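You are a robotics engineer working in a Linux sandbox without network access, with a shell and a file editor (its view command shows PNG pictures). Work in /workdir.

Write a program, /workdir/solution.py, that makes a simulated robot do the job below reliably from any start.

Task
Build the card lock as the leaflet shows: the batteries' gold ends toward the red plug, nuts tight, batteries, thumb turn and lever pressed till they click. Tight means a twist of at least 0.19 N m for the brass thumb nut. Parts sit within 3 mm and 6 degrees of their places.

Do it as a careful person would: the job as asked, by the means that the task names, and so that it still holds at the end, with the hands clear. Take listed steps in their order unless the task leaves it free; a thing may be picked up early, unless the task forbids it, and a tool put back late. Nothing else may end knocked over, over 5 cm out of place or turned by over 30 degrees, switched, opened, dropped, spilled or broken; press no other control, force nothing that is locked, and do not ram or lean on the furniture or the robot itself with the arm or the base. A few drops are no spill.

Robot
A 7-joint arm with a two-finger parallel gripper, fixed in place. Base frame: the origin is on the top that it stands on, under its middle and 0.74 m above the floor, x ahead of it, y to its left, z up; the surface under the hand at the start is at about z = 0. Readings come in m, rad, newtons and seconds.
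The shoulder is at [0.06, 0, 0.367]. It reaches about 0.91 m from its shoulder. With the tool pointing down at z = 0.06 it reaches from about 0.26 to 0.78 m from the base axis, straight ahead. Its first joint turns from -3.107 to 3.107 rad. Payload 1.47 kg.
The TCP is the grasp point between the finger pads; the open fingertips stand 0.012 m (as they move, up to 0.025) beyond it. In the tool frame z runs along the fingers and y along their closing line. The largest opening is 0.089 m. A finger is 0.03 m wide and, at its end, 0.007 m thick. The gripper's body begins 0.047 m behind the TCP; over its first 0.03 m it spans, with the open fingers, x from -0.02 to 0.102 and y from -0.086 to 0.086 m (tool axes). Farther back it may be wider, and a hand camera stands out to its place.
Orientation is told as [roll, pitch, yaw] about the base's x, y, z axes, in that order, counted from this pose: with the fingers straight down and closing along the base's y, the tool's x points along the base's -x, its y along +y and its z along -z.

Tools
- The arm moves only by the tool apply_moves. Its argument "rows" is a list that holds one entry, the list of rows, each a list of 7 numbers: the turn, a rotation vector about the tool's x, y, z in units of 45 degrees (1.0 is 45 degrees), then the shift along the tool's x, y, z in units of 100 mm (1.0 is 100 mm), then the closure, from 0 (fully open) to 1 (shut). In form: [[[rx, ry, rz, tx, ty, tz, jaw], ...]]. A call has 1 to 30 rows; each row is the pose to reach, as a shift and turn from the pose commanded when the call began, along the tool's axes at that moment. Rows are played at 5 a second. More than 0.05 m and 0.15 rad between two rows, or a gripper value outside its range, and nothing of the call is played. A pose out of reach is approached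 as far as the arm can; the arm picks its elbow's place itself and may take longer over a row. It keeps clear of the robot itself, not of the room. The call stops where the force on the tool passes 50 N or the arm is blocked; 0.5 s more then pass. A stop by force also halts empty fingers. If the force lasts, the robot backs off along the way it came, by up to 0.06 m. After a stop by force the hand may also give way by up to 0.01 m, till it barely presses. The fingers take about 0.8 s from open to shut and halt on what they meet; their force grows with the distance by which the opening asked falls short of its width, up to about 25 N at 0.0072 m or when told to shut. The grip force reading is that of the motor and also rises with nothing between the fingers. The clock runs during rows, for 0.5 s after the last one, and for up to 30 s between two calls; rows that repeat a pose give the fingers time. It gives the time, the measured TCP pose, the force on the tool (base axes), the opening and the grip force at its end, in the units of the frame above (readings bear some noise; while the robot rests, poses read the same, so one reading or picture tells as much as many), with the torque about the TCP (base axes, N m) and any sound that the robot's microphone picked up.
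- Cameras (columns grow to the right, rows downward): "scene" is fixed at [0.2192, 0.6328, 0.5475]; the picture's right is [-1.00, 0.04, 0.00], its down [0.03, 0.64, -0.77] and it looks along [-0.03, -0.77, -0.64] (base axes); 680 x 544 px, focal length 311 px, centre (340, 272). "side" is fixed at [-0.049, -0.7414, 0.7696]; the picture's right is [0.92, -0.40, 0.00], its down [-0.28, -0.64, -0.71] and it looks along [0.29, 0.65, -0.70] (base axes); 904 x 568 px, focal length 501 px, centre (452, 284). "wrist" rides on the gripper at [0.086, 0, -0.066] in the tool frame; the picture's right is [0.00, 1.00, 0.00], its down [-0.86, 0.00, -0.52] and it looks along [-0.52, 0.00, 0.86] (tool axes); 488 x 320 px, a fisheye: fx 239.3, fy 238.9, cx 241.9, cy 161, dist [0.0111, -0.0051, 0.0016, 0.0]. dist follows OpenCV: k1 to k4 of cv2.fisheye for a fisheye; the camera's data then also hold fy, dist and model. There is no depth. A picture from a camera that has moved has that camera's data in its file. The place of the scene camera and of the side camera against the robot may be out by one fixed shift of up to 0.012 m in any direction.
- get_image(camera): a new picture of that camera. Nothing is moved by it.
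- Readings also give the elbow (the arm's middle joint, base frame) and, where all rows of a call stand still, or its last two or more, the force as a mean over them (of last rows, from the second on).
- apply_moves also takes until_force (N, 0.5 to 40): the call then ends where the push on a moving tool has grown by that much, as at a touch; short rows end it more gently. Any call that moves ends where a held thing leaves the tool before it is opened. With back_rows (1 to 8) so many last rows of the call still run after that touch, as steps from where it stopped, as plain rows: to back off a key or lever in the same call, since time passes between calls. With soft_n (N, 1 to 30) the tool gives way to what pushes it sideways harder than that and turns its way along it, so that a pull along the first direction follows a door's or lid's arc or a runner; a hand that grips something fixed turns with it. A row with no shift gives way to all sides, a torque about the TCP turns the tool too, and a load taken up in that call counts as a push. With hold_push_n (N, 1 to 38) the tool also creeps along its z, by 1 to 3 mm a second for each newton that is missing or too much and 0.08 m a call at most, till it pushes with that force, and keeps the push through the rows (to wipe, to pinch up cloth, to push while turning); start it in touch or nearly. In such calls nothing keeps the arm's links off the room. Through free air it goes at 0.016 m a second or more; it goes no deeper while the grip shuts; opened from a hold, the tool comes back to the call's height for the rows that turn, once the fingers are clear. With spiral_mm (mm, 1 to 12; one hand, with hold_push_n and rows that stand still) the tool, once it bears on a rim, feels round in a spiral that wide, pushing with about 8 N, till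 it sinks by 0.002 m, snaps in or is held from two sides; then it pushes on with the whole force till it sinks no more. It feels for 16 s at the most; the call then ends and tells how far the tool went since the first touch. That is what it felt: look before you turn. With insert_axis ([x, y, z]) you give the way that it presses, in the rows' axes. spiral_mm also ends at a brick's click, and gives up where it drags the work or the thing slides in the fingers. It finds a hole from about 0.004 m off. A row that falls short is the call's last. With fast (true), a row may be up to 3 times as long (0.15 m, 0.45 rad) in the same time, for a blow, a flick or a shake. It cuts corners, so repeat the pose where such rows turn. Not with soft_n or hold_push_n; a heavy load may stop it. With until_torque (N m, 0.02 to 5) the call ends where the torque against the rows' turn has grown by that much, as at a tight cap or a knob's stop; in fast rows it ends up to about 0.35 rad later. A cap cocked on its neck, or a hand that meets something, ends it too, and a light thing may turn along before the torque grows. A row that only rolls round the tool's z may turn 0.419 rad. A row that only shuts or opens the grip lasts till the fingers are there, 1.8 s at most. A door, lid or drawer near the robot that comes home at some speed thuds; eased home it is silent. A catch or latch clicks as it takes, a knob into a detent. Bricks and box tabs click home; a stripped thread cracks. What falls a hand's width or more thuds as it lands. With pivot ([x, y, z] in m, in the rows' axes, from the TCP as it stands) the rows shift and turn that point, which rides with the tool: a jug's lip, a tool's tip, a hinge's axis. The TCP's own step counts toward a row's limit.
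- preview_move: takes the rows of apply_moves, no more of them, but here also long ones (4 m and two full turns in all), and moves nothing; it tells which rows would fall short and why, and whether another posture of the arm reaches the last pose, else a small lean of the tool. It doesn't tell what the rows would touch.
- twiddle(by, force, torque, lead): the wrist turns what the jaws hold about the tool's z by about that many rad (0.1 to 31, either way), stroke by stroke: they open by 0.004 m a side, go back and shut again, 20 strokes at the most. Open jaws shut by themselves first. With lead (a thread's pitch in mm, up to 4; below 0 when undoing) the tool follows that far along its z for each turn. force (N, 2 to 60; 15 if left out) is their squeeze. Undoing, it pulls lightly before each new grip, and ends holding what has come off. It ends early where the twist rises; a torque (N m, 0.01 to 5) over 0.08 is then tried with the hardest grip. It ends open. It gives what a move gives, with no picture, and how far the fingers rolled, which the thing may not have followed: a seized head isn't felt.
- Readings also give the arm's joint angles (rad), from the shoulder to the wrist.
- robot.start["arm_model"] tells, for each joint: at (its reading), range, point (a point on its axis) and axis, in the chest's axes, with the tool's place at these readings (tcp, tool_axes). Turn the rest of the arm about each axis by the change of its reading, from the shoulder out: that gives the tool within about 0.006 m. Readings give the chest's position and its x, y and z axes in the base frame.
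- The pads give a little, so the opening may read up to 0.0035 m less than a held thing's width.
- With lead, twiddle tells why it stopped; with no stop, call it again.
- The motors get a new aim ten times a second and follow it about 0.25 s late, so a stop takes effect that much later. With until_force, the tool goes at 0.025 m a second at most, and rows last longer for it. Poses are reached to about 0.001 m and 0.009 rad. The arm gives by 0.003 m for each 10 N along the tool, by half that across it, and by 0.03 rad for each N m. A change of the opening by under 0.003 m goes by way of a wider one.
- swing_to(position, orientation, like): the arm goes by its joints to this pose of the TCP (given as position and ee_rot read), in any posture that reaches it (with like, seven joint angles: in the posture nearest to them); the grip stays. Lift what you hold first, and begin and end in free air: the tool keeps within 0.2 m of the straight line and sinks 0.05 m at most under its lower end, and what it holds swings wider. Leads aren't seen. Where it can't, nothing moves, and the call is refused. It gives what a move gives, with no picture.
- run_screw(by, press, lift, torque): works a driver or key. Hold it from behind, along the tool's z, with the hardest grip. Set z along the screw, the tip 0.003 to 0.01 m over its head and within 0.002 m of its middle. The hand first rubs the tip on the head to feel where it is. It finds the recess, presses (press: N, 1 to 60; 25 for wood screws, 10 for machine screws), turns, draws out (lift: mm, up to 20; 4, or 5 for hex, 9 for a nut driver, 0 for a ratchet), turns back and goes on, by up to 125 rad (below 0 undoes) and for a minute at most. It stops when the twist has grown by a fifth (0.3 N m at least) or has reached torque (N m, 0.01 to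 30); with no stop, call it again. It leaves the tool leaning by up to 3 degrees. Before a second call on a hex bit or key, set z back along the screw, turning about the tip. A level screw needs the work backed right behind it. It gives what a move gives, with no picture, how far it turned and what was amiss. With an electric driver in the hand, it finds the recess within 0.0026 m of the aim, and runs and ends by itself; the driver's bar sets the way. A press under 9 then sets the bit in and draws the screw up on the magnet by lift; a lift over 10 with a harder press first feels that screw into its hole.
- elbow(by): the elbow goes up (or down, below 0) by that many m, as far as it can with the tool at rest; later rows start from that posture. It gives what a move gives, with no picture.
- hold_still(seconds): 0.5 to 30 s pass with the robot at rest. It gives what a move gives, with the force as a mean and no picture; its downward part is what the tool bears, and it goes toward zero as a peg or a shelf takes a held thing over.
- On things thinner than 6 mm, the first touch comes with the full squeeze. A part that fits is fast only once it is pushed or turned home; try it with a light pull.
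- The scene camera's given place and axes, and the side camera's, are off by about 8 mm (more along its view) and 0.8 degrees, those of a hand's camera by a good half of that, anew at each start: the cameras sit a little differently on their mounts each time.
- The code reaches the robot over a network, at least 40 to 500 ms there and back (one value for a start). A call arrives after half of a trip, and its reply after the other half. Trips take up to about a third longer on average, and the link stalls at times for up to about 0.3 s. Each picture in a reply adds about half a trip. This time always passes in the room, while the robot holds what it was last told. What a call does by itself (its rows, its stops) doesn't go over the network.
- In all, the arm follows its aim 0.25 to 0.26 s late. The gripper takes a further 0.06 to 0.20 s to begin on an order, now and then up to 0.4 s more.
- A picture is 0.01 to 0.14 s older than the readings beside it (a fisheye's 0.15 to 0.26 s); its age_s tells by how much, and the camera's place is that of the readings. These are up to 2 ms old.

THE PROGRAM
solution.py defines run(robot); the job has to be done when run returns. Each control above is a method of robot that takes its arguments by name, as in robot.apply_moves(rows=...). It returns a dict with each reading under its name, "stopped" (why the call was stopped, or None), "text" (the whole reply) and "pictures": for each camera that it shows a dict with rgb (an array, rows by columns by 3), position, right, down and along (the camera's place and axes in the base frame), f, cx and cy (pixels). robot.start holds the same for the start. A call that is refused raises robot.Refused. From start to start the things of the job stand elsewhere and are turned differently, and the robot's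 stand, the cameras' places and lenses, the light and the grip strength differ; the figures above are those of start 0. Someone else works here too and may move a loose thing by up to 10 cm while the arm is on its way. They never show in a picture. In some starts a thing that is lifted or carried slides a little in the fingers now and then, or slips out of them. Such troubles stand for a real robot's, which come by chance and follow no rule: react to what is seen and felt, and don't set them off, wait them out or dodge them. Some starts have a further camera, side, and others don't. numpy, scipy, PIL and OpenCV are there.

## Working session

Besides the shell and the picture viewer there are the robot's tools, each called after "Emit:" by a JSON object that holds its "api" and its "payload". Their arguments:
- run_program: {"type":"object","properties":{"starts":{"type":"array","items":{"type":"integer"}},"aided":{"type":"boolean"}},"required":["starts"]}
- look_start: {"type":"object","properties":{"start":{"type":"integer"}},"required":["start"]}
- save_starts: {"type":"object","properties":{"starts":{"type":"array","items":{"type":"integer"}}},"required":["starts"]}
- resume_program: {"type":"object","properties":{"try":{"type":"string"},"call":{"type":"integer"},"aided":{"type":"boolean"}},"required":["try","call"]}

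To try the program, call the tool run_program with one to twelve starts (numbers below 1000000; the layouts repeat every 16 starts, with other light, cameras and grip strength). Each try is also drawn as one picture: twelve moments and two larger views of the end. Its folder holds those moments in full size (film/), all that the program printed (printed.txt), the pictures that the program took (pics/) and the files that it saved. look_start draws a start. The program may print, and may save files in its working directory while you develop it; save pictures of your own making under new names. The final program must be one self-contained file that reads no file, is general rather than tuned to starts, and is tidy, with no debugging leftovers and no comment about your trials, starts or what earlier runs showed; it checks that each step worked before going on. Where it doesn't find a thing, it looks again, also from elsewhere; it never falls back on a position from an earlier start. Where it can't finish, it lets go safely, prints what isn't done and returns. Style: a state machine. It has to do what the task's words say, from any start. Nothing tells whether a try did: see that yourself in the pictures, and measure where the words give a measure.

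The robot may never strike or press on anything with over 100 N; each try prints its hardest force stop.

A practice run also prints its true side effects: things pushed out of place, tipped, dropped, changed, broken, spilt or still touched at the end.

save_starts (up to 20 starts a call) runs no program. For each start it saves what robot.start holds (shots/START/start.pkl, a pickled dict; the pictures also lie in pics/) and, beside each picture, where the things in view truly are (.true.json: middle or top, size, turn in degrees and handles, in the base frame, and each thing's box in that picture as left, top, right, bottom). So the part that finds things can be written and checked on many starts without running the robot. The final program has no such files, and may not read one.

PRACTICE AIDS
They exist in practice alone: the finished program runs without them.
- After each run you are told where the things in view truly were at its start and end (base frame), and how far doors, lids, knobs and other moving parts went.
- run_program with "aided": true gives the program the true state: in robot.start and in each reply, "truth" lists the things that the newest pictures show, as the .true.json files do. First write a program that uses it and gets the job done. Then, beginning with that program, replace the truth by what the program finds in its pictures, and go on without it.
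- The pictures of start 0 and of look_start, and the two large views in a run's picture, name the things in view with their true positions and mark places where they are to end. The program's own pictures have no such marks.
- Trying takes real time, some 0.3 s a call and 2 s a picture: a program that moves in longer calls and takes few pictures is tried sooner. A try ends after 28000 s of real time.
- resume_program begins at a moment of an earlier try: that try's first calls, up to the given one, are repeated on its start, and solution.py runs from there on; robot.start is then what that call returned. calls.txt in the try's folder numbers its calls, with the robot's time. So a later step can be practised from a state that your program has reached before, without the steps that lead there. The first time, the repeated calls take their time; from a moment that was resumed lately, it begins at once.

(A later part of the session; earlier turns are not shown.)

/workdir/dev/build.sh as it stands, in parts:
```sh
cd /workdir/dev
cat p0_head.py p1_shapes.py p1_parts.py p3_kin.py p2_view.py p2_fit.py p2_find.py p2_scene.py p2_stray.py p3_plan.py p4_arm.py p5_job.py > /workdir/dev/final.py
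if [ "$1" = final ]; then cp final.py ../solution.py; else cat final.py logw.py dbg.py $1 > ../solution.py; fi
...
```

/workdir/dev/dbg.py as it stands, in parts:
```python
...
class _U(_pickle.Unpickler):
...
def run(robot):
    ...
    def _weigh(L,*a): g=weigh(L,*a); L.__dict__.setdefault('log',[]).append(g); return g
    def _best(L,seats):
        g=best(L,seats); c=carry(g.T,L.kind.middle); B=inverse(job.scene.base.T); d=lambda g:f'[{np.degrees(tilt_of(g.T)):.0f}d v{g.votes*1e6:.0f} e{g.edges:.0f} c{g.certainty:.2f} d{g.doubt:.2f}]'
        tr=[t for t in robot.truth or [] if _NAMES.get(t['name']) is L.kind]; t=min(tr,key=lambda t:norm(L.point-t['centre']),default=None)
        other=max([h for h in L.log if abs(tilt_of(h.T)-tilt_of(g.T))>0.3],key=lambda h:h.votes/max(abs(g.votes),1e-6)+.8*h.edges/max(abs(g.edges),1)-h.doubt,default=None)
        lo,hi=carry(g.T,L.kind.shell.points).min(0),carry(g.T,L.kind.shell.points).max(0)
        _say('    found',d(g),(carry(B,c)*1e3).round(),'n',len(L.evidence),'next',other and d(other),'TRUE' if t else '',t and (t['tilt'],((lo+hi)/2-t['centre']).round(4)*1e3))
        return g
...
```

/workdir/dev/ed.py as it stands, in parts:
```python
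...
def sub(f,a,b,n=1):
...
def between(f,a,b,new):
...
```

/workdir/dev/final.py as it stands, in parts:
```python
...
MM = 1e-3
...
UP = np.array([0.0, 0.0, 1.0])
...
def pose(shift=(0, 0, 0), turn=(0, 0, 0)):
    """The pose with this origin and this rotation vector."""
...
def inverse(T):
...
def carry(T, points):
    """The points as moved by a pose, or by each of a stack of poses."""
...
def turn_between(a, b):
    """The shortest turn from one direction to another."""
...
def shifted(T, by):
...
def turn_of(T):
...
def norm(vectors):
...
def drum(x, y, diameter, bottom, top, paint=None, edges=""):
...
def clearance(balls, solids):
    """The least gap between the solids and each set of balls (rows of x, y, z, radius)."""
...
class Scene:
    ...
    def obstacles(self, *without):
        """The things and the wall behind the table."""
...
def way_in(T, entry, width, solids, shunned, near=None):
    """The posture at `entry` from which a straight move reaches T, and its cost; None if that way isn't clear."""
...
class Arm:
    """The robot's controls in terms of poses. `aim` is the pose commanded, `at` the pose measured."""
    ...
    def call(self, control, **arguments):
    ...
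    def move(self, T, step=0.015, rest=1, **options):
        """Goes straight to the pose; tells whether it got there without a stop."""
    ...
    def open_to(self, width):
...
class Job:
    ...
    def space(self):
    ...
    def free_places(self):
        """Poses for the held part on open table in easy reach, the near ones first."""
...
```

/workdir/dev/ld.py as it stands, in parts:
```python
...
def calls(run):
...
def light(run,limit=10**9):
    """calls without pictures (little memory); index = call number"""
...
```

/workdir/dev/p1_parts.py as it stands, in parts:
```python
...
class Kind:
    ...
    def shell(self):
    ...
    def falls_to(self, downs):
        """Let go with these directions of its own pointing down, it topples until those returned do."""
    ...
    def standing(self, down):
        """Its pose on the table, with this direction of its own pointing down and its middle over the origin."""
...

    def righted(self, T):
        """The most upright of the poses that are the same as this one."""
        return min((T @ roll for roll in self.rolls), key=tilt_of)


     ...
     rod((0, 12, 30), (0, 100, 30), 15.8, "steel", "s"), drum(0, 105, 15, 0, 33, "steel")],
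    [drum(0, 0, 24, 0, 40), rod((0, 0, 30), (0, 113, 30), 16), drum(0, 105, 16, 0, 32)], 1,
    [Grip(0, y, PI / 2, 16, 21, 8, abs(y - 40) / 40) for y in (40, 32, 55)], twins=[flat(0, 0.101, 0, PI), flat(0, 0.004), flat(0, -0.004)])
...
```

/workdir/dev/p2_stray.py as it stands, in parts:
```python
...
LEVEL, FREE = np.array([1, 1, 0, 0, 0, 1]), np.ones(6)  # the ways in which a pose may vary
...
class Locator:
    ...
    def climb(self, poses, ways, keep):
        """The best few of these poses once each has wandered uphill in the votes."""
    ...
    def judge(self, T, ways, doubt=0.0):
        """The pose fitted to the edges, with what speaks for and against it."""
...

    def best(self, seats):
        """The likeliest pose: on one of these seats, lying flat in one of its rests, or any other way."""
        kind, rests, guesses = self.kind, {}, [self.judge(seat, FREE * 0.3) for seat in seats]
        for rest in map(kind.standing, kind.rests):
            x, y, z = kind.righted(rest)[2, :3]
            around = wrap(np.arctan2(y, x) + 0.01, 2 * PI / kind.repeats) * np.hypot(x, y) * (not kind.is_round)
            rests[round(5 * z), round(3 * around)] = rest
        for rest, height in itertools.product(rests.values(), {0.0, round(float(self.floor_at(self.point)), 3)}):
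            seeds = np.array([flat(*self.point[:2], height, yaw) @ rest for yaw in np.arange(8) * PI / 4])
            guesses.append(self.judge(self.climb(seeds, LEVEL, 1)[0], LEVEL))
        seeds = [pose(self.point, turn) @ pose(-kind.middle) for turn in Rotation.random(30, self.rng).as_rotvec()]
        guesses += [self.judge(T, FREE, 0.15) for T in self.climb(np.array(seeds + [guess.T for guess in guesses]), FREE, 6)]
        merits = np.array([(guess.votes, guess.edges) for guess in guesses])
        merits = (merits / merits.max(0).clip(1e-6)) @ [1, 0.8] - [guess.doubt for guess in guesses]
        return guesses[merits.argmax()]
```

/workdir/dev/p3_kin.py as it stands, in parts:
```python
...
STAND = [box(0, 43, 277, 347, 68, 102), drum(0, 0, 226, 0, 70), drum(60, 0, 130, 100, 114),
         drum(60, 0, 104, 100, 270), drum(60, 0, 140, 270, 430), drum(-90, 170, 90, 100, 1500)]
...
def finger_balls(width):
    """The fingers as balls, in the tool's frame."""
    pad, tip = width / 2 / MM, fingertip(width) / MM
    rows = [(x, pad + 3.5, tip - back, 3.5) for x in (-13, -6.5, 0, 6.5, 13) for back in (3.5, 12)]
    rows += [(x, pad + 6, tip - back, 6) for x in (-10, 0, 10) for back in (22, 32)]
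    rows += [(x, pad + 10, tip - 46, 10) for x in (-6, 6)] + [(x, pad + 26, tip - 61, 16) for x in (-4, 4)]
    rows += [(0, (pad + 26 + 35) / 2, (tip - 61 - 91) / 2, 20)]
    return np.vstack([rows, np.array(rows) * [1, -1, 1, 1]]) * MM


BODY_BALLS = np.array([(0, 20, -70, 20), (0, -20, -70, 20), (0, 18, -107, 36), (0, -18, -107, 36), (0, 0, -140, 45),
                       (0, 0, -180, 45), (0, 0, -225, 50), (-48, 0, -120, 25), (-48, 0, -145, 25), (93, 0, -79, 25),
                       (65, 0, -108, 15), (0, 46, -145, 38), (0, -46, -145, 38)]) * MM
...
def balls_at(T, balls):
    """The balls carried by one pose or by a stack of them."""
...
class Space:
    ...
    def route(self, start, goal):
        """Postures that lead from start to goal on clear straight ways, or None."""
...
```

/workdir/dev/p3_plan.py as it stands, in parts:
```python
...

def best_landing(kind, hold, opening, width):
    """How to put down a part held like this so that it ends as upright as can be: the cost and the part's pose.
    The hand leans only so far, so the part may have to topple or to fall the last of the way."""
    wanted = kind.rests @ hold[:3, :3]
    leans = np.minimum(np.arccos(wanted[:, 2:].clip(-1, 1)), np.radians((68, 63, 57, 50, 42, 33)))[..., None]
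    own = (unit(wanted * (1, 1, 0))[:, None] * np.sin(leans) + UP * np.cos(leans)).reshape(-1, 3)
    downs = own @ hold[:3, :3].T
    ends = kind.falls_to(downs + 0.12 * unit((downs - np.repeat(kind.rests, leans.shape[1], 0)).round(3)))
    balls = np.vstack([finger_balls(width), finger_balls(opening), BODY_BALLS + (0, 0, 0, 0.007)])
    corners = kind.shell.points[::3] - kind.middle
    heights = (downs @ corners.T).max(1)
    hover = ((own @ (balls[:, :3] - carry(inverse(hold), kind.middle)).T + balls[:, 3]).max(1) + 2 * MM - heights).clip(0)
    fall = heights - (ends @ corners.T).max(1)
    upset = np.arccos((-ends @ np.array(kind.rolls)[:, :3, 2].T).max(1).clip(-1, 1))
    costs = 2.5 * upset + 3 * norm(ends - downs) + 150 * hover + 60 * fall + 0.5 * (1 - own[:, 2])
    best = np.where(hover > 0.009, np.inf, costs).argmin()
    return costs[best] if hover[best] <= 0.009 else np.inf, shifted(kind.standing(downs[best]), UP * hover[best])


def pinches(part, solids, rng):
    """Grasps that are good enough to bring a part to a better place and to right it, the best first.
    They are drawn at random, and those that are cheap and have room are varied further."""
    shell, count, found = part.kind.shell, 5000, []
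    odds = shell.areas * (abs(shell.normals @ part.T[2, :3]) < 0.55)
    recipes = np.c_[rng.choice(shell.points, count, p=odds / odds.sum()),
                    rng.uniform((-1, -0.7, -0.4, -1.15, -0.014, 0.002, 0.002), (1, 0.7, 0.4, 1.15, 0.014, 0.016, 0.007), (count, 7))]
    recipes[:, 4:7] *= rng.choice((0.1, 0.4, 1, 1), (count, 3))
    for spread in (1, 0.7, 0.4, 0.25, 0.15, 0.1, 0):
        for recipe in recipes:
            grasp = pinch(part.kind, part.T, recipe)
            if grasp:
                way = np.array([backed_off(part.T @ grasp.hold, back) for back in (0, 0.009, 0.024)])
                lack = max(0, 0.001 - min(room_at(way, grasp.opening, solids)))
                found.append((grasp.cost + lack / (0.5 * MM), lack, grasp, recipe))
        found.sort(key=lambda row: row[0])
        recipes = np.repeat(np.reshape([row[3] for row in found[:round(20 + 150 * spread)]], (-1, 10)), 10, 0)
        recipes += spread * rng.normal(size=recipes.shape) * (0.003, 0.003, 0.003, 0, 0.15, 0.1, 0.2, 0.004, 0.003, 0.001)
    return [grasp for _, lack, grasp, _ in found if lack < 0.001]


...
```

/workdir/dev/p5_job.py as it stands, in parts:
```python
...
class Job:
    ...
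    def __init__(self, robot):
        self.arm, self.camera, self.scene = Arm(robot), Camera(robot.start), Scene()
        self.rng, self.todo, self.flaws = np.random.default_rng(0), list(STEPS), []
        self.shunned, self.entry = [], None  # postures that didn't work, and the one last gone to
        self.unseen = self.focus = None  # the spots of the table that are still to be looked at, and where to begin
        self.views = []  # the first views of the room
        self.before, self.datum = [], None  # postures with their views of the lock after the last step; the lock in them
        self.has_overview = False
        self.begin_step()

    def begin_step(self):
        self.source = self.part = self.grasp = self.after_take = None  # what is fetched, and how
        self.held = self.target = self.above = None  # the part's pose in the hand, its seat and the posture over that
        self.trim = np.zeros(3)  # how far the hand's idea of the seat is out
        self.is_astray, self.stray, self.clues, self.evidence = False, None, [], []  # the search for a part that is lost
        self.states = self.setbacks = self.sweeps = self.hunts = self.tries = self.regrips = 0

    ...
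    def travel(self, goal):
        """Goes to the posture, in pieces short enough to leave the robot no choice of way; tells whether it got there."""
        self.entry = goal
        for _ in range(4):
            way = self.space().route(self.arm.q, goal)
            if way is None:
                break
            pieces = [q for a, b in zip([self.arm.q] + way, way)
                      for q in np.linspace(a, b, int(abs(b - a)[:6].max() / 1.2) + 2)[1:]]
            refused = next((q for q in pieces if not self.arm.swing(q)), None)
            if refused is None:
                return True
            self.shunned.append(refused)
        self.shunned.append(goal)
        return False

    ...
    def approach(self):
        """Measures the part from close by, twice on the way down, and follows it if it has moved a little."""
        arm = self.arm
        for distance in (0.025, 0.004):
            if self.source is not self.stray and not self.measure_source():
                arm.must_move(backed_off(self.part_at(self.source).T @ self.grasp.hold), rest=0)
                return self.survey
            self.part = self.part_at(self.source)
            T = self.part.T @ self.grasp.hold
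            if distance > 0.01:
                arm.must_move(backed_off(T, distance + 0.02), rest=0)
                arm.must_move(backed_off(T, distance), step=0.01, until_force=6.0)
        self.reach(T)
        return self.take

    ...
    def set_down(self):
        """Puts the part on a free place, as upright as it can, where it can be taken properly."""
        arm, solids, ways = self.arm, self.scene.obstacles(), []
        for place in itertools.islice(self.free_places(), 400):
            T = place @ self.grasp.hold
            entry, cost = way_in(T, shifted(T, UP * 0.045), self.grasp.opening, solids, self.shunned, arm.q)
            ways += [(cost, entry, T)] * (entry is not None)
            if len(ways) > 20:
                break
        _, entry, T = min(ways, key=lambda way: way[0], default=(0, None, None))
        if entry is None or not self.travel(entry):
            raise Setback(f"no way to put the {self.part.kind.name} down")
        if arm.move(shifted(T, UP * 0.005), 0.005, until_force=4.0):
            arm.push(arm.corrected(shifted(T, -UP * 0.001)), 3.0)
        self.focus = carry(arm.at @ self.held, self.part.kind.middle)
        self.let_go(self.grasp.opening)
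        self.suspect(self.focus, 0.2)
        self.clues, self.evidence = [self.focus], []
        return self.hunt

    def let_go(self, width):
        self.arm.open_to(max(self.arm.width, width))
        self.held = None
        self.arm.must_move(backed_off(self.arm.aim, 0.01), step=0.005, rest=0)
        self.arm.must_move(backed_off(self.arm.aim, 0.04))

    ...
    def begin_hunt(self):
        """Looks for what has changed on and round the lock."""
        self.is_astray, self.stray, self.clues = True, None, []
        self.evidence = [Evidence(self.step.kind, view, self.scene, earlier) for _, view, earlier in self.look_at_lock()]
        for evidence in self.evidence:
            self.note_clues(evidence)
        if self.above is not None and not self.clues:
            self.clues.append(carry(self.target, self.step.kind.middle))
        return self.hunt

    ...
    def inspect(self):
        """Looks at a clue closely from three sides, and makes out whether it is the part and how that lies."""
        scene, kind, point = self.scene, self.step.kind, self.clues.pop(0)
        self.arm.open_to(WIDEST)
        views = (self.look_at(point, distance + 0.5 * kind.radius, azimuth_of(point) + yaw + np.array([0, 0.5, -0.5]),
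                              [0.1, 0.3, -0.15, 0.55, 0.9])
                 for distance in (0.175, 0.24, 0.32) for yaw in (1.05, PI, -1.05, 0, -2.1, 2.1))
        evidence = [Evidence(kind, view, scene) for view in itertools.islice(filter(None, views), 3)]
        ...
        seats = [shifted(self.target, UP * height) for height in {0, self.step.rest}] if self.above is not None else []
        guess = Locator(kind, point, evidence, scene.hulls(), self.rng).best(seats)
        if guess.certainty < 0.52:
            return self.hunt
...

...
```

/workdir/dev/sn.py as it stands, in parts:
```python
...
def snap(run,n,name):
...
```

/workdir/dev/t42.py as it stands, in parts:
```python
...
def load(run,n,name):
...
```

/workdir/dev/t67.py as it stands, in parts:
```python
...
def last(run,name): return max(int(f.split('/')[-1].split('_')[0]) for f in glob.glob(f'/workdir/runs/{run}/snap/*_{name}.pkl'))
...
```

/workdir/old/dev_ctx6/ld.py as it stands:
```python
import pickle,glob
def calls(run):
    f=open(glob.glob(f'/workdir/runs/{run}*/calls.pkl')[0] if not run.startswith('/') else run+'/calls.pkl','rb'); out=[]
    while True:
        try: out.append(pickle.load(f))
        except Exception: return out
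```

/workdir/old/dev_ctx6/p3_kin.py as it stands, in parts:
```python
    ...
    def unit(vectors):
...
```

View /workdir/v/a.png

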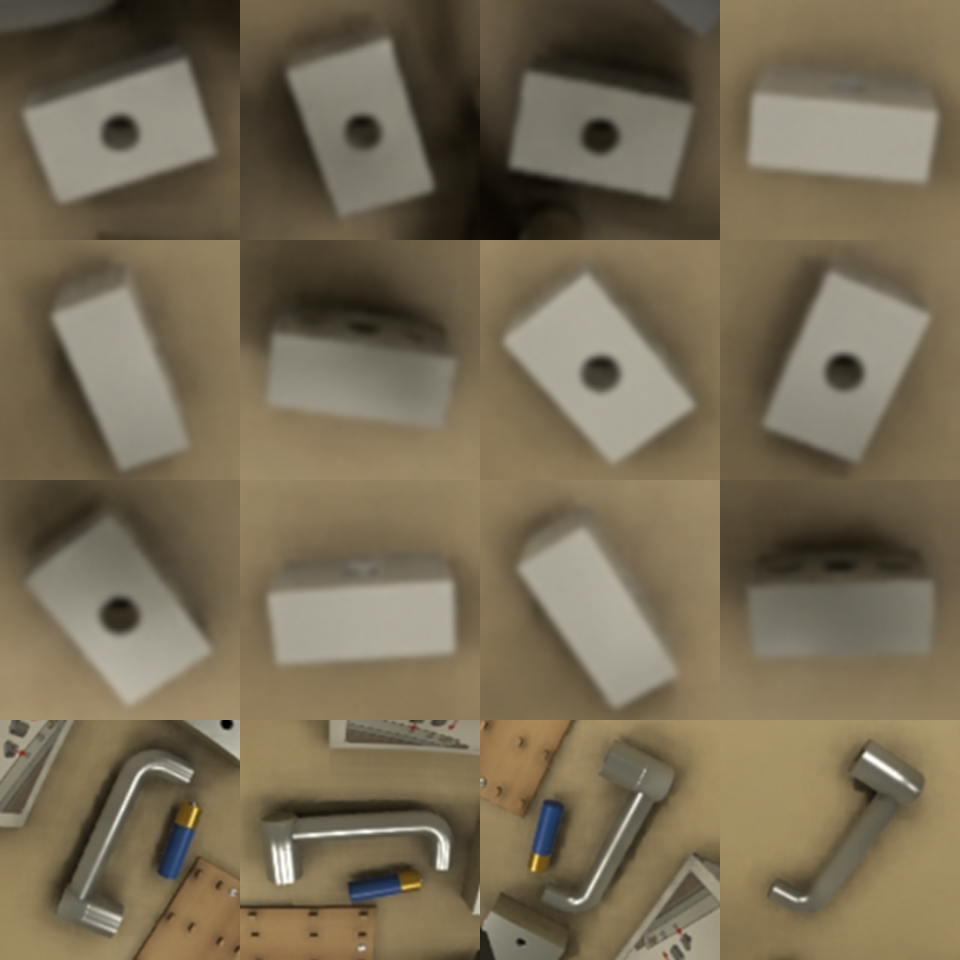

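```bash
cd /workdir/dev; sed -n 110,204p p3_kin.py; cat sn.py; cat > t93.py <<'E'
exec(open('/workdir/dev/sn.py').read()); exec(open('/workdir/dev/ld.py').read())
run='032_start80'; job=snap(run,728,'set_down'); r=light(run,730)[728][2]
class R: start=r
job.arm=Arm(R); job.shunned=[]
solids=job.scene.obstacles()
for trial in range(4):
    ways=[]; n=0
    for place in itertools.islice(job.free_places(),400):
        n+=1; T=place@job.grasp.hold
        entry,cost=way_in(T,shifted(T,UP*0.045),job.grasp.opening,solids,job.shunned,job.arm.q)
        ways+=[(cost,entry,T)]*(entry is not None)
        if len(ways)>20: break
    c,e,T=min(ways,key=lambda w:w[0]); sp=job.space(); way=sp.route(job.arm.q,e)
    print(n,len(ways),c,T[:3,3],job.arm.at[:3,3],job.arm.q.round(2),e.round(2),way and len(way))
E
timeout 200 python3 t93.py
```

```text
    return np.concatenate([centres, sizes], -1)


class Space:
    """The postures and the ways that are open to the arm among some solids; the hand and its load are given as balls.
    Shunned postures are those that the robot has refused or failed to work from."""

    TRAVEL = np.array([1, 1.5, 0.7, 1.5, 0.4, 0.5, 0.2])
    MARGIN = 0.022

    def __init__(self, balls, solids, shunned):
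        self.balls, self.solids, self.shunned = balls, solids, np.reshape(shunned, (-1, 7))

    def gaps(self, q):
        """For rows of joint angles: the least gap to the robot's own body, and that to the solids."""
        moving = np.concatenate([balls_at(links(q)[3], self.balls), arm_balls(q)], 1)
        housing = SHOULDER + 0.05 * about(2, q[:, 0])[:, :, 1]
        own = (norm(moving[..., :3] - housing[:, None]) - moving[..., 3]).min(1) - 0.06
        return np.minimum(own, clearance(moving, STAND)), clearance(moving, self.solids)

    def is_shunned(self, q):
        return (abs(q[:, None] - self.shunned).max(-1) < 0.2).any(1)

    def posture(self, T, near=None, pull=3.0, margin=0.003, unlike=()):
        """The easiest clear posture for this pose, drawn toward a given one and unlike some others, and its cost."""
        q = postures(T)
        q = q[~self.is_shunned(q) & (abs(q[:, None] - np.reshape(unlike, (-1, 7))).max(-1) > 0.5).all(1)]
        costs = strain(q) + (0 if near is None else pull * norm(q - near))
        order = np.argsort(costs)
        for batch in (order[:6], order[6::3]):
            if len(batch):
                own, _ = Space(self.balls, [], []).gaps(q[batch])
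                good = (own > margin) & (clearance(arm_balls(q[batch]), self.solids) > 0.015)
                if good.any():
                    return q[batch[good.argmax()]], costs[batch[good.argmax()]]
        return None, np.inf

    def is_clear(self, a, b):
        """Whether the straight way in joint space keeps clear; close to its ends it may be as tight as they are."""
        count = int(norm((b - a) * [1, 1, 0.7, 0.8, 0.4, 0.5, 0.3]) / 0.03) + 3
        q = a + np.linspace(0, 1, count)[:, None] * (b - a)
        if (links(q)[3][:, 2, 2] > -0.35).any() or (self.is_shunned(q) & (abs(q - a).max(1) > 0.3)).any():
            return False
        eased = 0.002 * np.arange(count)
        return all((gap > np.minimum(wanted, np.minimum(gap[0] + eased, gap[-1] + eased[::-1]) - 0.004)).all()
                   for gap, wanted in zip(self.gaps(q), (0.015, self.MARGIN)))

    def stations(self, start, goal):
        """Postures above the two ends and between them, and a few in the open."""
        wishes = []
        for q, T in zip((start, goal), links(np.array([start, goal]))[3]):
            out = (T[:3, 3] - SHOULDER) * [1, 1, 0]
            wishes += [(shifted(T, rise * UP + out * (radius / norm(out) - 1)), q) for rise in (0, 0.04, 0.09, 0.16, 0.26)
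                       for radius in {norm(out), np.clip(norm(out), 0.25, 0.55), 0.33}]
        for q in (start + share * (goal - start) for share in (0.25, 0.5, 0.75)):
            T = links(q[None])[3][0]
            wishes += [(shifted(T, (height - T[2, 3]) * UP), q) for height in (0.16, 0.25, 0.35)]
        for azimuth, height, roll in itertools.product((-1.0, 0.0, 1.0), (0.2, 0.33), (-2, 0, 2)):
            wishes.append((flat(0.06, 0, height, azimuth) @ flat(0.33, 0, 0, PI + roll) @ FINGERS_DOWN, None))
        found = [self.posture(T, q, margin=0.02)[0] for T, q in wishes]
        return np.reshape([q for q in found if q is not None], (-1, 7))

    def scatter(self, start, goal, rng):
        """Random postures round the straight way, most of them near its ends."""
        shares = rng.uniform(-0.5, 1.5, (400, 1)).clip(0, 1)
        q = start + shares * (goal - start) + rng.normal(size=(400, 7)) * rng.uniform(0.05, 0.4, (400, 1))
        return q[((q > JOINT_LOW) & (q < JOINT_HIGH)).all(1)]

    def route(self, start, goal):
        """Postures that lead from start to goal on clear straight ways, or None."""
        if self.is_clear(start, goal):
            return [goal]
        nodes, verdicts, rng = np.array([start, goal]), {}, np.random.default_rng(0)
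        for attempt in range(4):
            more = self.scatter(start, goal, rng) if attempt else self.stations(start, goal)
            own, other = self.gaps(more)
            nodes = np.vstack([nodes, more[(own > 0.02) & (other > self.MARGIN) & ~self.is_shunned(more)][:60]])
            lengths = norm((nodes[:, None] - nodes) * self.TRAVEL) + 0.25
            for (i, j), clear in verdicts.items():
                lengths[i, j] = lengths[j, i] = lengths[i, j] if clear else np.inf
            for _ in range(250):
                total, before = dijkstra(lengths, indices=1, return_predecessors=True)
                if not np.isfinite(total[0]):
                    break
                path = [0]
                while path[-1] != 1:
                    path.append(before[path[-1]])
                for i, j in zip(path, path[1:]):
                    verdicts[i, j] = verdicts.get((i, j)) or self.is_clear(nodes[i], nodes[j])
                    if not verdicts[i, j]:
                        lengths[i, j] = lengths[j, i] = np.inf
                        break
                else:
                    return list(nodes[path[1:]])
        return None
"""load the current solution modules + a snapshot"""
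import pickle,glob,sys,time
src=''.join(open(f'/workdir/dev/{f}.py').read() for f in 'p0_head p1_shapes p1_parts p3_kin p2_view p2_fit p2_find p2_scene p2_stray p3_plan p4_arm p5_job'.split())
exec(src)
np.set_printoptions(precision=2,suppress=True,linewidth=200)
from ld import *
from vw import grid,save,gain
_G={k:v for k,v in globals().items() if isinstance(v,Kind) or (isinstance(v,type) and v.__module__==Job.__module__)}
_G.update({f'step{i}':s for i,s in enumerate(STEPS)})
class _U(pickle.Unpickler):
    def persistent_load(s,k): return _G[k]
def snap(run,n,name):
    d,mount,tone,aim,jaw=_U(open(f'/workdir/runs/{run}/snap/{n}_{name}.pkl','rb')).load()
    C=[c for c in calls(run) if c[0]!='state' and isinstance(c[2],dict)]
    class R: start=C[0][2]
    job=Job(R); job.__dict__.update(d); job.camera.mount,job.camera.table_tone=mount,tone
    job.arm.note([c for c in C[:n+1] if 'position' in c[2]][-1][2]); job.arm.aim,job.arm.jaw=aim,jaw
    return job
def vec(T): return np.r_[T[:3,3],turn_of(T)]*1e3
21 21 0.2244747000462914 [0.36 0.42 0.04] [0.21 0.24 0.1 ] [ 1.16 -0.01 -0.32  3.04 -0.51 -0.1   2.14] [ 0.95  0.54  0.01  2.1  -0.    0.45  2.53] 2
21 21 0.24117829344193786 [0.38 0.42 0.04] [0.21 0.24 0.1 ] [ 1.16 -0.01 -0.32  3.04 -0.51 -0.1   2.14] [ 0.9   0.57  0.02  2.03 -0.01  0.48  2.5 ] 2
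21 21 0.2244747000462914 [0.36 0.42 0.04] [0.21 0.24 0.1 ] [ 1.16 -0.01 -0.32  3.04 -0.51 -0.1   2.14] [ 0.95  0.54  0.01  2.1  -0.    0.45  2.53] 2
21 21 0.2244747000462914 [0.36 0.42 0.04] [0.21 0.24 0.1 ] [ 1.16 -0.01 -0.32  3.04 -0.51 -0.1   2.14] [ 0.95  0.54  0.01  2.1  -0.    0.45  2.53] 2
```

```bash
cd /workdir/dev; cat logw.py; cat > t94.py <<'E'
import pickle,glob,sys,collections,re
import numpy as np
for run in sys.argv[1:]:
    f=open(f'/workdir/runs/{run}/calls.pkl','rb'); n=-1; last=None
    while True:
        try: c=pickle.load(f)
        except Exception: break
        if c[0]=='state': continue
        if isinstance(c[2],dict):
            n+=1
            if 'joint angles' in c[2]: last=c[2]
        else: print(run,n,c[3][0],np.round(last['joint angles'],2),np.round(c[1].get('like',0),2),np.round(c[1].get('position',0),2),str(c[2])[:170])
E
timeout 200 python3 t94.py 032_start80 032_start83
```

```text
import pickle as _pickle, time as _time
np.set_printoptions(precision=2,suppress=True,linewidth=200)
class Logged:
    """dev only: records every call"""
    def __init__(s,robot):
        s._r=robot; s.start=robot.start; s.Refused=robot.Refused; s.tag=''; s.n=0
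        s.f=open('calls.pkl','wb'); _pickle.dump(('start',{},dict(robot.start),'',0),s.f); s.truth=robot.start.get('truth')
    def __getattr__(s,name):
        fn=getattr(s._r,name)
        def call(**kw):
            t=_time.time()
            try: r=fn(**kw)
            except s._r.Refused as e:
                _pickle.dump((name,kw,str(e),s.tag,_time.time()-t),s.f); s.f.flush(); raise
            s.n+=1
            if r.get('truth') is not None and r.get('pictures'): s.truth=r['truth']
            _pickle.dump((name,kw,dict(r),s.tag,_time.time()-t),s.f); s.f.flush()
            return r
        return call
032_start80 665 set_down [0.05 0.16 0.79 2.69 0.17 0.2  2.25] [-0.1   0.37  0.95  2.43  0.31  1.09 -1.24] [0.16 0.28 0.16] it found no way there; nothing moved
032_start80 728 set_down [ 1.16 -0.01 -0.32  3.04 -0.51 -0.1   2.14] [ 0.94  0.25 -0.04  2.29 -0.13  0.51  2.39] [0.37 0.37 0.16] it found no way there; nothing moved
032_start80 728 set_down [ 1.16 -0.01 -0.32  3.04 -0.51 -0.1   2.14] [ 1.22  0.27 -0.31  2.29  0.02  0.5   2.29] [0.37 0.37 0.16] it found no way there; nothing moved
032_start80 728 set_down [ 1.16 -0.01 -0.32  3.04 -0.51 -0.1   2.14] [ 0.89  0.08 -0.01  2.54 -0.24  0.38  2.29] [0.33 0.32 0.16] it found no way there; nothing moved
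032_start80 728 set_down [ 1.16 -0.01 -0.32  3.04 -0.51 -0.1   2.14] [ 1.06 -0.25 -0.06  2.71 -0.02  0.68  0.02] [0.24 0.28 0.2 ] it found no way there; nothing moved
032_start80 728 set_down [ 1.16 -0.01 -0.32  3.04 -0.51 -0.1   2.14] [ 1.05  0.22 -0.05  2.34 -0.08  0.5   1.87] [0.32 0.39 0.16] it found no way there; nothing moved
032_start80 728 set_down [ 1.16 -0.01 -0.32  3.04 -0.51 -0.1   2.14] [ 1.27  0.22 -0.27  2.34  0.01  0.5   1.8 ] [0.32 0.39 0.16] it found no way there; nothing moved
032_start80 728 set_down [ 1.16 -0.01 -0.32  3.04 -0.51 -0.1   2.14] [ 0.95  0.06  0.    2.58 -0.21  0.38  1.94] [0.3  0.33 0.16] it found no way there; nothing moved
032_start80 728 set_down [ 1.16 -0.01 -0.32  3.04 -0.51 -0.1   2.14] [ 1.   -0.21  0.05  2.77  0.09  0.55  1.76] [0.22 0.29 0.18] it found no way there; nothing moved
032_start80 728 set_down [ 1.16 -0.01 -0.32  3.04 -0.51 -0.1   2.14] [ 1.33  0.06 -0.35  2.24 -0.08  0.75  2.43] [0.33 0.39 0.25] it found no way there; nothing moved
032_start83 56 set_down [ 0.86  0.19 -0.85  2.78 -2.72 -0.29  2.28] [ 0.31 -0.02 -0.63  2.69 -1.69  0.14  1.55] [ 0.44 -0.08  0.16] it found no way there; nothing moved
```

```bash
cd /workdir/dev; python3 - <<'E'
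exec(open('/workdir/dev/ed.py').read())
f='p3_kin.py'
sub(f,'''    rows += [(0, (pad + 26 + 35) / 2, (tip - 61 - 91) / 2, 20)]
''','''    bulge = np.arcsin((pad - 8.9) / 55) + 0.33
    rows += [(0, (pad + 26 + 35) / 2, (tip - 61 - 91) / 2, 20)] + [(x, 35 + 51 * np.sin(bulge), 51 * np.cos(bulge) - 91, 9) for x in (-6, 6)]
''')
f='p1_parts.py'
sub(f,'drum(0, 105, 16, 0, 32)], 1,','drum(0, 105, 16, 10, 32), drum(0, 105, 10, 0, 10)], 1,')
f='p3_plan.py'
between(f,'def best_landing','def pinches','''def best_landing(kind, hold, opening, width):
    """How to put down a part held like this so that it ends as upright as can be: the cost and the part's pose.
    The hand leans only so far, so the part may have to topple or to fall the last of the way."""
    wanted, limits = kind.rests @ hold[:3, :3], np.radians((68, 65, 62, 58, 50, 42, 33))
    leans = np.minimum(np.arccos(wanted[:, 2:].clip(-1, 1)), limits)[..., None]
    own = (unit(wanted * (1, 1, 0))[:, None] * np.sin(leans) + UP * np.cos(leans)).reshape(-1, 3)
    downs = own @ hold[:3, :3].T
    errors = np.reshape((0.08, 0.16, 0.26), (3, 1, 1)) * unit((downs - np.repeat(kind.rests, len(limits), 0)).round(3))
    ends = kind.falls_to(downs + errors)
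    upset = np.arccos((-ends @ np.array(kind.rolls)[:, :3, 2].T).max(-1).clip(-1, 1)).mean(0)
    balls = np.vstack([finger_balls(width), finger_balls(opening), BODY_BALLS + (0, 0, 0, 0.007)])
    corners = kind.shell.points[::3] - kind.middle
    heights = (downs @ corners.T).max(1)
    hover = ((own @ (balls[:, :3] - carry(inverse(hold), kind.middle)).T + balls[:, 3]).max(1) + 2 * MM - heights).clip(0)
    fall = heights - (ends[0] @ corners.T).max(1)
    costs = 2.5 * upset + 3 * norm(ends[0] - downs) + 150 * hover + 60 * fall + 0.5 * (1 - own[:, 2])
    best = np.where(hover > 0.009, np.inf, costs).argmin()
    return costs[best] if hover[best] <= 0.009 else np.inf, shifted(kind.standing(downs[best]), UP * hover[best])


''')
f='p1_parts.py'
sub(f,'''    def righted(self, T):''','''    def settled(self, T):
        """The pose that it comes to if it is let go like this over the table."""
        rest = self.standing(self.falls_to(-T[2, :3]))
        turn = turn_between(T[:3, :3] @ rest[2, :3], UP)
        return pose((*carry(T, self.middle)[:2], carry(rest, self.middle)[2]), turn) @ pose(turn=turn_of(T)) @ pose(-self.middle)

    def righted(self, T):''')
f='p2_stray.py'
sub(f,'''    def best(self, seats):
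        """The likeliest pose: on one of these seats, lying flat in one of its rests, or any other way."""
        kind, rests, guesses = self.kind, {}, [self.judge(seat, FREE * 0.3) for seat in seats]
''','''    def best(self, seats, expected):
        """The likeliest pose: on one of these seats, as it was put down, lying flat in any of its rests, or any other way."""
        kind, rests, guesses = self.kind, {}, [self.judge(seat, FREE * 0.3) for seat in seats]
        guesses += [self.judge(self.climb(T[None], LEVEL * 0.4, 1)[0], LEVEL, -0.3) for T in expected]
''')
f='p5_job.py'
sub(f,'''        self.shunned, self.entry = [], None  # postures that didn't work, and the one last gone to
''','')
sub(f,'''        self.source = self.part = self.grasp''','''        self.shunned, self.entry = [], None  # postures that didn't work, and the one last gone to
        self.source = self.part = self.grasp''')
sub(f,'''        self.is_astray, self.stray, self.clues, self.evidence = False, None, [], []  # the search for a part that is lost
''','''        self.is_astray, self.stray = False, None  # whether the part has left its place, and how it was found lying
        self.clues, self.evidence, self.expected = [], [], []  # where it may be, views of the lock, its pose as put down
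''')
sub(f,'''        self.focus = carry(arm.at @ self.held, self.part.kind.middle)
        self.let_go(self.grasp.opening)
''','''        self.expected = [self.part.kind.settled(arm.at @ self.held)]
        self.focus = carry(self.expected[0], self.part.kind.middle)
        self.let_go(self.grasp.opening)
''')
sub(f,'''        self.arm.open_to(max(self.arm.width, width))
        self.held = None
''','''        self.arm.open_to(max(self.arm.width, width))
        self.held = None
        self.arm.call("hold_still", seconds=1.0)
''')
sub(f,'self.is_astray, self.stray, self.clues = True, None, []','self.is_astray, self.stray, self.clues, self.expected = True, None, [], []')
sub(f,'''.best(seats)
''','''.best(seats, self.expected)
        self.expected = []
''')
sub(f,'''        for _ in range(4):
            way = self.space().route(self.arm.q, goal)
''','''        for attempt in range(5):
            space, higher = self.space(), shifted(self.arm.aim, UP * 0.04)
            if attempt in (2, 4) and clearance(balls_at(higher, space.balls), STAND + space.solids) > 0.01:
                self.arm.move(higher, until_force=6.0)
            way = space.route(self.arm.q, goal)
''')
sub(f,'''        arm = self.arm
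        if self.datum is None:''','''        arm, self.shunned = self.arm, self.shunned[-8:]
        if self.datum is None:''')
f='dbg.py'
sub(f,'def _best(L,seats):\n        g=best(L,seats);','def _best(L,*a):\n        g=best(L,*a);')
E
bash build.sh; timeout 550 python3 t73.py LEVER THUMB_TURN NUT MOTOR
```

```text
lever 90 [ 1.   -0.04  0.  ] -> c2.5 w16 gap3 lean 13 65 lands 13 ends 0 hover 0.1 4s
lever 179 [ 0.   -0.02 -1.  ] -> c5.6 w24 gap5 lean 27 64 lands 90 ends 90 hover -0.0 6s
lever 90 [ 0. -1.  0.] -> c1.1 w16 gap7 lean 26 64 lands 0 ends 0 hover -0.0 5s
lever 90 [-1.   -0.04  0.  ] -> c3.4 w24 gap3 lean 22 62 lands 13 ends 0 hover 0.4 3s
thumb turn 90 [1. 0. 0.] -> c1.3 w32 gap7 lean 25 65 lands 0 ends 0 hover -0.0 8s
thumb turn 90 [0.95 0.3  0.  ] -> c1.7 w33 gap4 lean 32 58 lands 0 ends 0 hover -0.0 7s
thumb turn 90 [ 0.95 -0.3  -0.  ] -> c2.3 w33 gap6 lean 17 62 lands 12 ends 0 hover 0.3 7s
thumb turn 98 [ 0.94  0.3  -0.14] -> c2.9 w33 gap6 lean 25 62 lands 12 ends 0 hover 2.0 7s
thumb turn 98 [ 0.94 -0.3  -0.14] -> c3.0 w34 gap3 lean 17 65 lands 16 ends 0 hover 0.2 7s
thumb turn 116 [ 0.9   0.   -0.45] -> c2.8 w32 gap5 lean 37 65 lands 15 ends 0 hover -0.0 6s
thumb turn 72 [0.   0.95 0.31] -> c1.1 w22 gap8 lean 7 65 lands 0 ends 0 hover -0.0 8s
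thumb turn 180 [ 0.  0. -1.] -> c4.9 w22 gap4 lean 42 65 lands 73 ends 72 hover -0.0 10s
nut 90 [1.   0.05 0.  ] -> c1.8 w25 gap6 lean 15 65 lands 10 ends 0 hover -0.0 11s
nut 180 [ 0.  0. -1.] -> c6.0 w25 gap3 lean 66 25 lands 90 ends 90 hover 2.0 7s
motor unit 90 [1. 0. 0.] -> c1.2 w42 gap9 lean 26 64 lands 0 ends 0 hover -0.0 6s
motor unit 90 [0. 1. 0.] -> c1.1 w27 gap7 lean 32 58 lands 0 ends 0 hover -0.0 5s
motor unit 180 [ 0.  0. -1.] -> c5.1 w26 gap4 lean 25 65 lands 90 ends 90 hover -0.0 5s
```

```bash
cd /workdir/dev; cat t75.py t85.py; cat p2_scene.py
```

```text
exec(open('/workdir/dev/sn.py').read())
exec(open('/workdir/dev/tw.py').read().split('\n',3)[3])
C=[pickle.load(open("/workdir/runs/026_start64/calls.pkl","rb"))]
class R: start=C[0][2]
for i in map(int,sys.argv[1:]):
    B,th=layout(i); job=Job(R); sc=job.scene
    sc.base=[t for t in th if t.kind is BASE][0]; sc.leaflet=[t for t in th if t.kind is LEAFLET][0]
    sc.things=[t for t in th if t.kind not in(BASE,LEAFLET,SPINDLE)]; out=[]
    sc.table=carry(sc.facing,[(-1,-1,0),(1,-1,0),(1,.6,0),(-1,.6,0)])[:,:2].astype(np.float32)
    for t in sc.things: t.trust,t.grade=1.6,3
    for step in STEPS:
        job.todo=[step]; t0=time.time(); things=sc.of_kind(source_kind(step)); how='-'
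        if not things: out.append(step.kind.name[:5]+' none'); continue
        for f,tag in ((job.exact_plans,''),(job.rough_plans,'ROUGH')):
            plans=[p for t in things for p in itertools.islice(f(t),60) if p.entry is not None]
            if plans: p=min(plans,key=lambda p:p.cost); how=tag; break
        if how: out.append(f'{step.kind.name} {how} {(things[0].T[:2,3]*1e3).round()} '+(f'c{p.cost:.1f} w{p.grasp.width*1e3:.0f} lean{np.degrees(tilt_of(job.part_at(p.thing).T@p.grasp.hold@FINGERS_DOWN)):.0f}' if plans else '')+f' {time.time()-t0:.0f}s')
        if plans and p.thing.kind is not BLOCK: sc.things.remove(p.thing)
        sc.fitted.append(Thing(step.kind,B@step.seat))
    print(i,out,flush=True)
exec(open('/workdir/dev/tw.py').read())
B,th=layout(2); bat=[t for t in th if t.kind is BATTERY][2]
others=[s for t in th if t is not bat and t.kind in(BASE,LEAFLET,COVER) for s in t.hull()]+placed(HOLDER.hull,B@STEPS[4].seat)
src=open('p3_plan.py').read(); exec(src[src.index('def pinches'):src.index('def part_balls')].replace('return [grasp for _, lack, grasp, _ in found if lack < 0.001]','return found'))
for seed in range(4):
  F=pinches(bat,others,np.random.default_rng(seed)); print(len(F),sum(f[1]<.001 for f in F))
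  for c,lack,g,r in F[:3]:
    T=bat.T@g.hold; print(f'{c:.1f} {lack*1e3:.1f} w{g.width*1e3:.0f}',r[3:6],r[6:]*1e3,np.array(room_at(T,g.opening,others))*1e3,T[:3,2],T[:3,0],len(postures(T)))
    b=balls_at(T,hand_balls(g.opening)); 
    for name,S in (('stand',STAND),('others',others)):
        d=np.array([s.distance(b[:,:3])-b[:,3] for s in S]); i=np.unravel_index(d.argmin(),d.shape); print('    ',name,i[0],(hand_balls(g.opening)[i[1]]*1e3).round(),(b[i[1],:3]*1e3).round(),round(d.min()*1e3,1))
  ok=[g for c,lack,g,r in F if lack<.001]; res=[way_in(bat.T@g.hold,backed_off(bat.T@g.hold),g.opening,others,[]) for g in ok]
  print('ways',len(ok),sum(q is not None for q,c in res),[(q,round(c,1)) for q,c in res if q is not None][:2])
  for g in ok[:3]:
    T=bat.T@g.hold; sp=Space(hand_balls(g.opening),others,[]); q=postures(T); own,_=sp.gaps(q); print('  stack',np.array(room_at(np.array([backed_off(T,d) for d in (0,.01,.024,.042,.06)]),g.opening,others))*1e3,'own',own.max()*1e3,'entry',sp.gaps(postures(backed_off(T)))[0].max()*1e3)


# ---------------------------------------------------------------- what is known of the room

# The colour that gives each kind away, and the least and the most of it that is seen, in mm2.
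TELLTALES = ((TRAY, "brown", 3000, 16000), (BLOCK, "brown", 400, 4500), (COVER, "grey", 5000, 60000),
             (HOLDER, "red", 20, 400), (HOLDER, "black", 1500, 12000), (LEVER, "grey", 500, 7000),
             (BOARD, "green", 150, 2500), (BATTERY, "blue", 100, 3500), (MOTOR, "grey", 400, 5000),
             (THUMB_TURN, "grey", 80, 3000), (CAM, "brass", 350, 3000), (NUT, "brass", 120, 3000),
             (CAM, "glare", 300, 1500), (NUT, "glare", 150, 1000), (THUMB_TURN, "glare", 100, 1000),
             (MOTOR, "glare", 300, 2000))
SURE = 1.4  # the trust at which a thing's kind is beyond doubt
BROWN = COLOURS.index("brown")


class Scene:
    """The table, the things on it, and the lock with what has been fitted to it."""

    def __init__(self):
        self.things, self.fitted, self.base, self.leaflet = [], [], None, None
        self.table = np.zeros((0, 2), np.float32)

    @property
    def facing(self):
        """The lock's frame, turned so that its y points away from the robot."""
        return self.base.T @ flat(0, 0, 0, PI * (self.base.T[:2, 1] @ self.base.T[:2, 3] < 0))

    def everything(self):
        """All things but those that are both in doubt and one too many."""
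        def is_surplus(thing):
            return (self.of_kind(thing.kind).index(thing) + sum(part.kind is thing.kind for part in self.fitted)
                    >= thing.kind.count and thing.trust < SURE)

        return [thing for thing in self.things if not is_surplus(thing)] + self.fitted + [*filter(None, (self.base, self.leaflet))]

    def hulls(self, *without):
        return [solid for thing in self.everything() if thing not in without for solid in thing.hull()]

    def obstacles(self, *without):
        """The things and the wall behind the table."""
        if self.base is None:
            return []
        far = carry(inverse(self.facing), np.c_[self.table, np.zeros(len(self.table))])[:, 1].max()
        return self.hulls(*without) + [box(0, far / MM + 500, 4000, 1000, -100, 1500).placed(self.facing)]

    def covers(self, *without):
        """What may stand in the way of a view."""
        return STAND + self.hulls(*without, *self.of_kind(TRAY))

    def of_kind(self, kind):
        return sorted((thing for thing in self.things if thing.kind is kind), key=lambda thing: -thing.trust)

    def on_table(self, point, margin=0.0):
        return cv2.pointPolygonTest(self.table / np.float32(MM), tuple(point[:2] / MM), True) > margin / MM

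    def map_table(self, view):
        ground = view.ground(0.0)
        mask = (view.colours[..., 0] > 0.8) & view.free & (norm(ground - view.eye) < 2.6 * view.eye[2])
        labels, count = ndimage.label(cv2.erode(mask.astype(np.uint8), np.ones((5, 5))))
        large = np.bincount(labels.ravel()) > 2500
        points = np.vstack([self.table, ground[large[labels] & (labels > 0), :2].astype(np.float32)])
        if len(points):
            self.table = cv2.convexHull(points)[:, 0]

    def find_base(self, view):
        ground = view.ground(0.0)
        for size, middle, _ in blobs(view, ground, (view.colours[..., BROWN] > 0.5) & view.free & ~hidden(ground, view.eye, STAND)):
            if size > 0.008 and self.on_table(middle):
                seen = search(BASE, view, flat(*middle[:2]), 0.2, STAND, height=0.045)
                seen = search(BASE, view, seen.T, 0.02, STAND, 0.1, 0.045)
                grade = seen.score * seen.share
                if seen.score > 0.6 and seen.share > 0.6 and (self.base is None or grade > self.base.grade):
                    self.base = Thing(BASE, seen.T, grade)

    def find_leaflet(self, views):
        """The sheet stands behind the lock; its pose is where its rim parts paper from table in all the views."""
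        rim = np.array([(x, 0, 0, 1) for x in np.linspace(-0.19, 0.19, 20)]
                       + [(side * 0.21, y, -side, 0) for side in (-1, 1) for y in np.linspace(0.01, 0.1, 10)])
        face = np.array(list(itertools.product(np.linspace(-0.19, 0.19, 9), (0.025, 0.05, 0.08, 0.12))))
        T = self.facing @ flat(0, 0.22)
        for step in (0.016, 0.004, 0.001):
            inside, outside = (rim[:, :2] + way * (step + 0.001) * rim[:, 2:] for way in (1, -1))
            points = carry(LEAFLET_SLOPE, np.pad(np.vstack([inside, outside, face]), ((0, 0), (0, 1))))
            ticks = np.arange(-4, 5) * step
            wide = np.arange(-12, 13) * step if step > 0.01 else ticks
            turns = ticks[abs(ticks) < 0.05] * 4
            poses = np.array([T @ flat(x, y, 0, yaw) for x in wide for y in wide[abs(wide) < 0.13] for yaw in turns])
            total = np.zeros(len(poses))
            for view in views:
                pixels = view.project(carry(poses, points))
                shown = np.split(view.shows(pixels), [len(rim), 2 * len(rim)], 1)
                table = np.split(sample(view.colours[..., :2].sum(-1), pixels), [len(rim), 2 * len(rim)], 1)
                total += ((table[1] - table[0]) * shown[0] * shown[1]).sum(1) - 2 * (table[2] * shown[2]).sum(1)
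            T = poses[total.argmax()]
        self.leaflet = Thing(LEAFLET, T) if total.max() > 5 else None

    def observe(self, view):
        """Checks the loose things that are known against the view, and adds those that are new."""
        self.map_table(view)
        offers, tried = self.recheck(view), set()
        while self.take_best(offers + self.discover(view, tried)):
            offers = []

    def recheck(self, view):
        """Forgets what is gone and updates what shows better than before; returns the things that are now in doubt."""
        doubtful = []
        for thing in list(self.things):
            if view.shows(view.project(carry(thing.T, thing.kind.corners))).mean() > 0.4:
                others = self.covers(thing)
                seen = search(thing.kind, view, thing.T, 0.008, others, 0.15)
                if seen.share > 0.5 and (seen.score < 0.1 or grade_of(seen, view) > thing.grade):
                    turned = search(thing.kind, view, thing.T @ flat(0, 0, 0, PI), 0.008, others, 0.15)
                    if thing.kind.repeats == 1 and turned.score > max(seen.score, 0.3):
                        seen, thing.T = turned, turned.T
                    fresh = self.examine(thing.kind, seen, view, others, thing.T)
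                    if thing.trust >= SURE and (fresh.trust > 1.15 or fresh.match > 0.7):
                        fresh.trust, fresh.area = max(fresh.trust, SURE), max(fresh.area, thing.area)
                    if fresh.trust > min(SURE, thing.trust) - 0.25 and fresh.grade > thing.grade:
                        vars(thing).update(vars(fresh), visits=thing.visits)
                    if fresh.trust < SURE:
                        self.things.remove(thing)
                        doubtful += [thing] * bool(seen.score > 0.3)
        return doubtful

    def discover(self, view, tried):
        """Tries each kind on the patches of its colour that nothing explains."""
        dubious = [thing for thing in self.things if len(self.of_kind(thing.kind)) > thing.kind.count]
        ground, others, found = view.ground(0.0), self.covers(*dubious), []
        mask = view.free & (norm(ground - view.eye) < min(0.62, 2.2 * view.eye[2]))
        mask[mask] = ~hidden(ground[mask], view.eye, others, -3 * MM)
        for tray in self.of_kind(TRAY):
            mask[mask] = ~(hidden(ground[mask], view.eye, tray.hull(), -3 * MM) & (view.colours[mask][:, BROWN] > 0.5))
        patches = {colour: blobs(view, ground, mask & (view.colours[..., k] > 0.5)) for k, colour in enumerate(COLOURS) if k > 1}
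        for kind, colour, least, most in TELLTALES:
            for size, middle, reach in patches[colour]:
                key = (kind, colour, *(middle / 0.004).round())
                if least < size / MM ** 2 < most and key not in tried and self.on_table(middle, 0.01):
                    tried.add(key)
                    middle = middle + (view.eye - middle) * 0.7 * kind.height / view.eye[2]
                    seen = search(kind, view, flat(*middle[:2]), max(0.6 * reach, kind.radius), others)
                    if seen.score > 0.2 and seen.share > 0.5:
                        seen = search(kind, view, seen.T, 0.005, others, 0.15)
                        if seen.score > 0.4 and seen.share > 0.6:
                            found.append(self.examine(kind, seen, view, others))
        return found

    @staticmethod
    def examine(kind, seen, view, others, *guesses):
        fit = max((refine(kind.looks, T, [view], (0.003, 0.003, 0, 0, 0, 0.15), (4, 3, 2, 1.5), others)
                   for T in [seen.T @ twin for twin in kind.twins] + list(guesses)), key=lambda fit: fit.match)
        thing = Thing(kind, fit.T if fit.match > 0.3 else seen.T, grade_of(seen, view), min(seen.score, 0.8) + fit.match)
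        thing.area, thing.match = seen.area * seen.score, fit.match
        return thing

    def take_best(self, offers):
        """Adds the things that match best, the large before the small, where there is room for them."""
        count, known = 0, list(self.things)
        for thing in sorted(offers, key=lambda thing: -thing.trust - 0.25 * np.log(thing.area + 1e-9)):
            clashes = [other for other in self.things if overlap(thing, other)]
            if thing.trust > 0.95 and all(other in known and other.area < 0.5 * thing.area for other in clashes):
                self.things = [other for other in self.things if other not in clashes] + [thing]
                count += 1
        return count


def fit_base_and_mount(T, near, views):
    """Fits the base and the camera's place on the hand together: first by the colours in the near views, then by edges."""
    camera, rows, offsets = views[0].camera, [0.2 * np.eye(4)], [np.zeros(4)]
    for view in near:
        middle = view.ground(0.047)[tuple(camera.size[::-1] // 2)]
        seen = search(BASE, view, T, 0.025, STAND, 0.03, 0.047)
        rows.append(np.c_[np.eye(2), -view.tool[:2, :2]])
        offsets.append((carry(seen.T @ inverse(T), middle) - middle)[:2])
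    shifts = np.linalg.lstsq(np.vstack(rows), np.concatenate(offsets), rcond=None)[0]
    camera.mount = flat(*shifts[2:]) @ camera.mount
    mount_slack = (0.006,) * 3 + (0.012,) * 3
    T = refine(BASE.looks, shifted(T, (*shifts[:2], 0)), views, ON_TABLE, (10, 8, 6, 4, 3), STAND, mount_slack).T
    both_ways = [refine(BASE.looks, T @ flat(0, 0, 0, yaw), near, ON_TABLE, (3, 2), STAND) for yaw in (0, PI)]
    return refine(BASE.looks, max(both_ways, key=lambda fit: fit.match).T, views, ON_TABLE, (4, 3, 2, 2, 1.5), STAND, mount_slack)


def grade_of(seen, view):
    return seen.share ** 2 / norm(view.eye - seen.T[:3, 3])


def overlap(a, b):
    """Whether two things would fill the same room. Things may lie on the tray."""
    if (a.kind is TRAY) != (b.kind is TRAY) and BLOCK not in (a.kind, b.kind):
        return False
    cores = [np.vstack([carry(solid.T, CUBE * solid.half * 0.4) for solid in thing.hull()]) for thing in (a, b)]
    return any((solid.distance(core) < 0).any() for thing, core in zip((b, a), cores) for solid in thing.hull())
```

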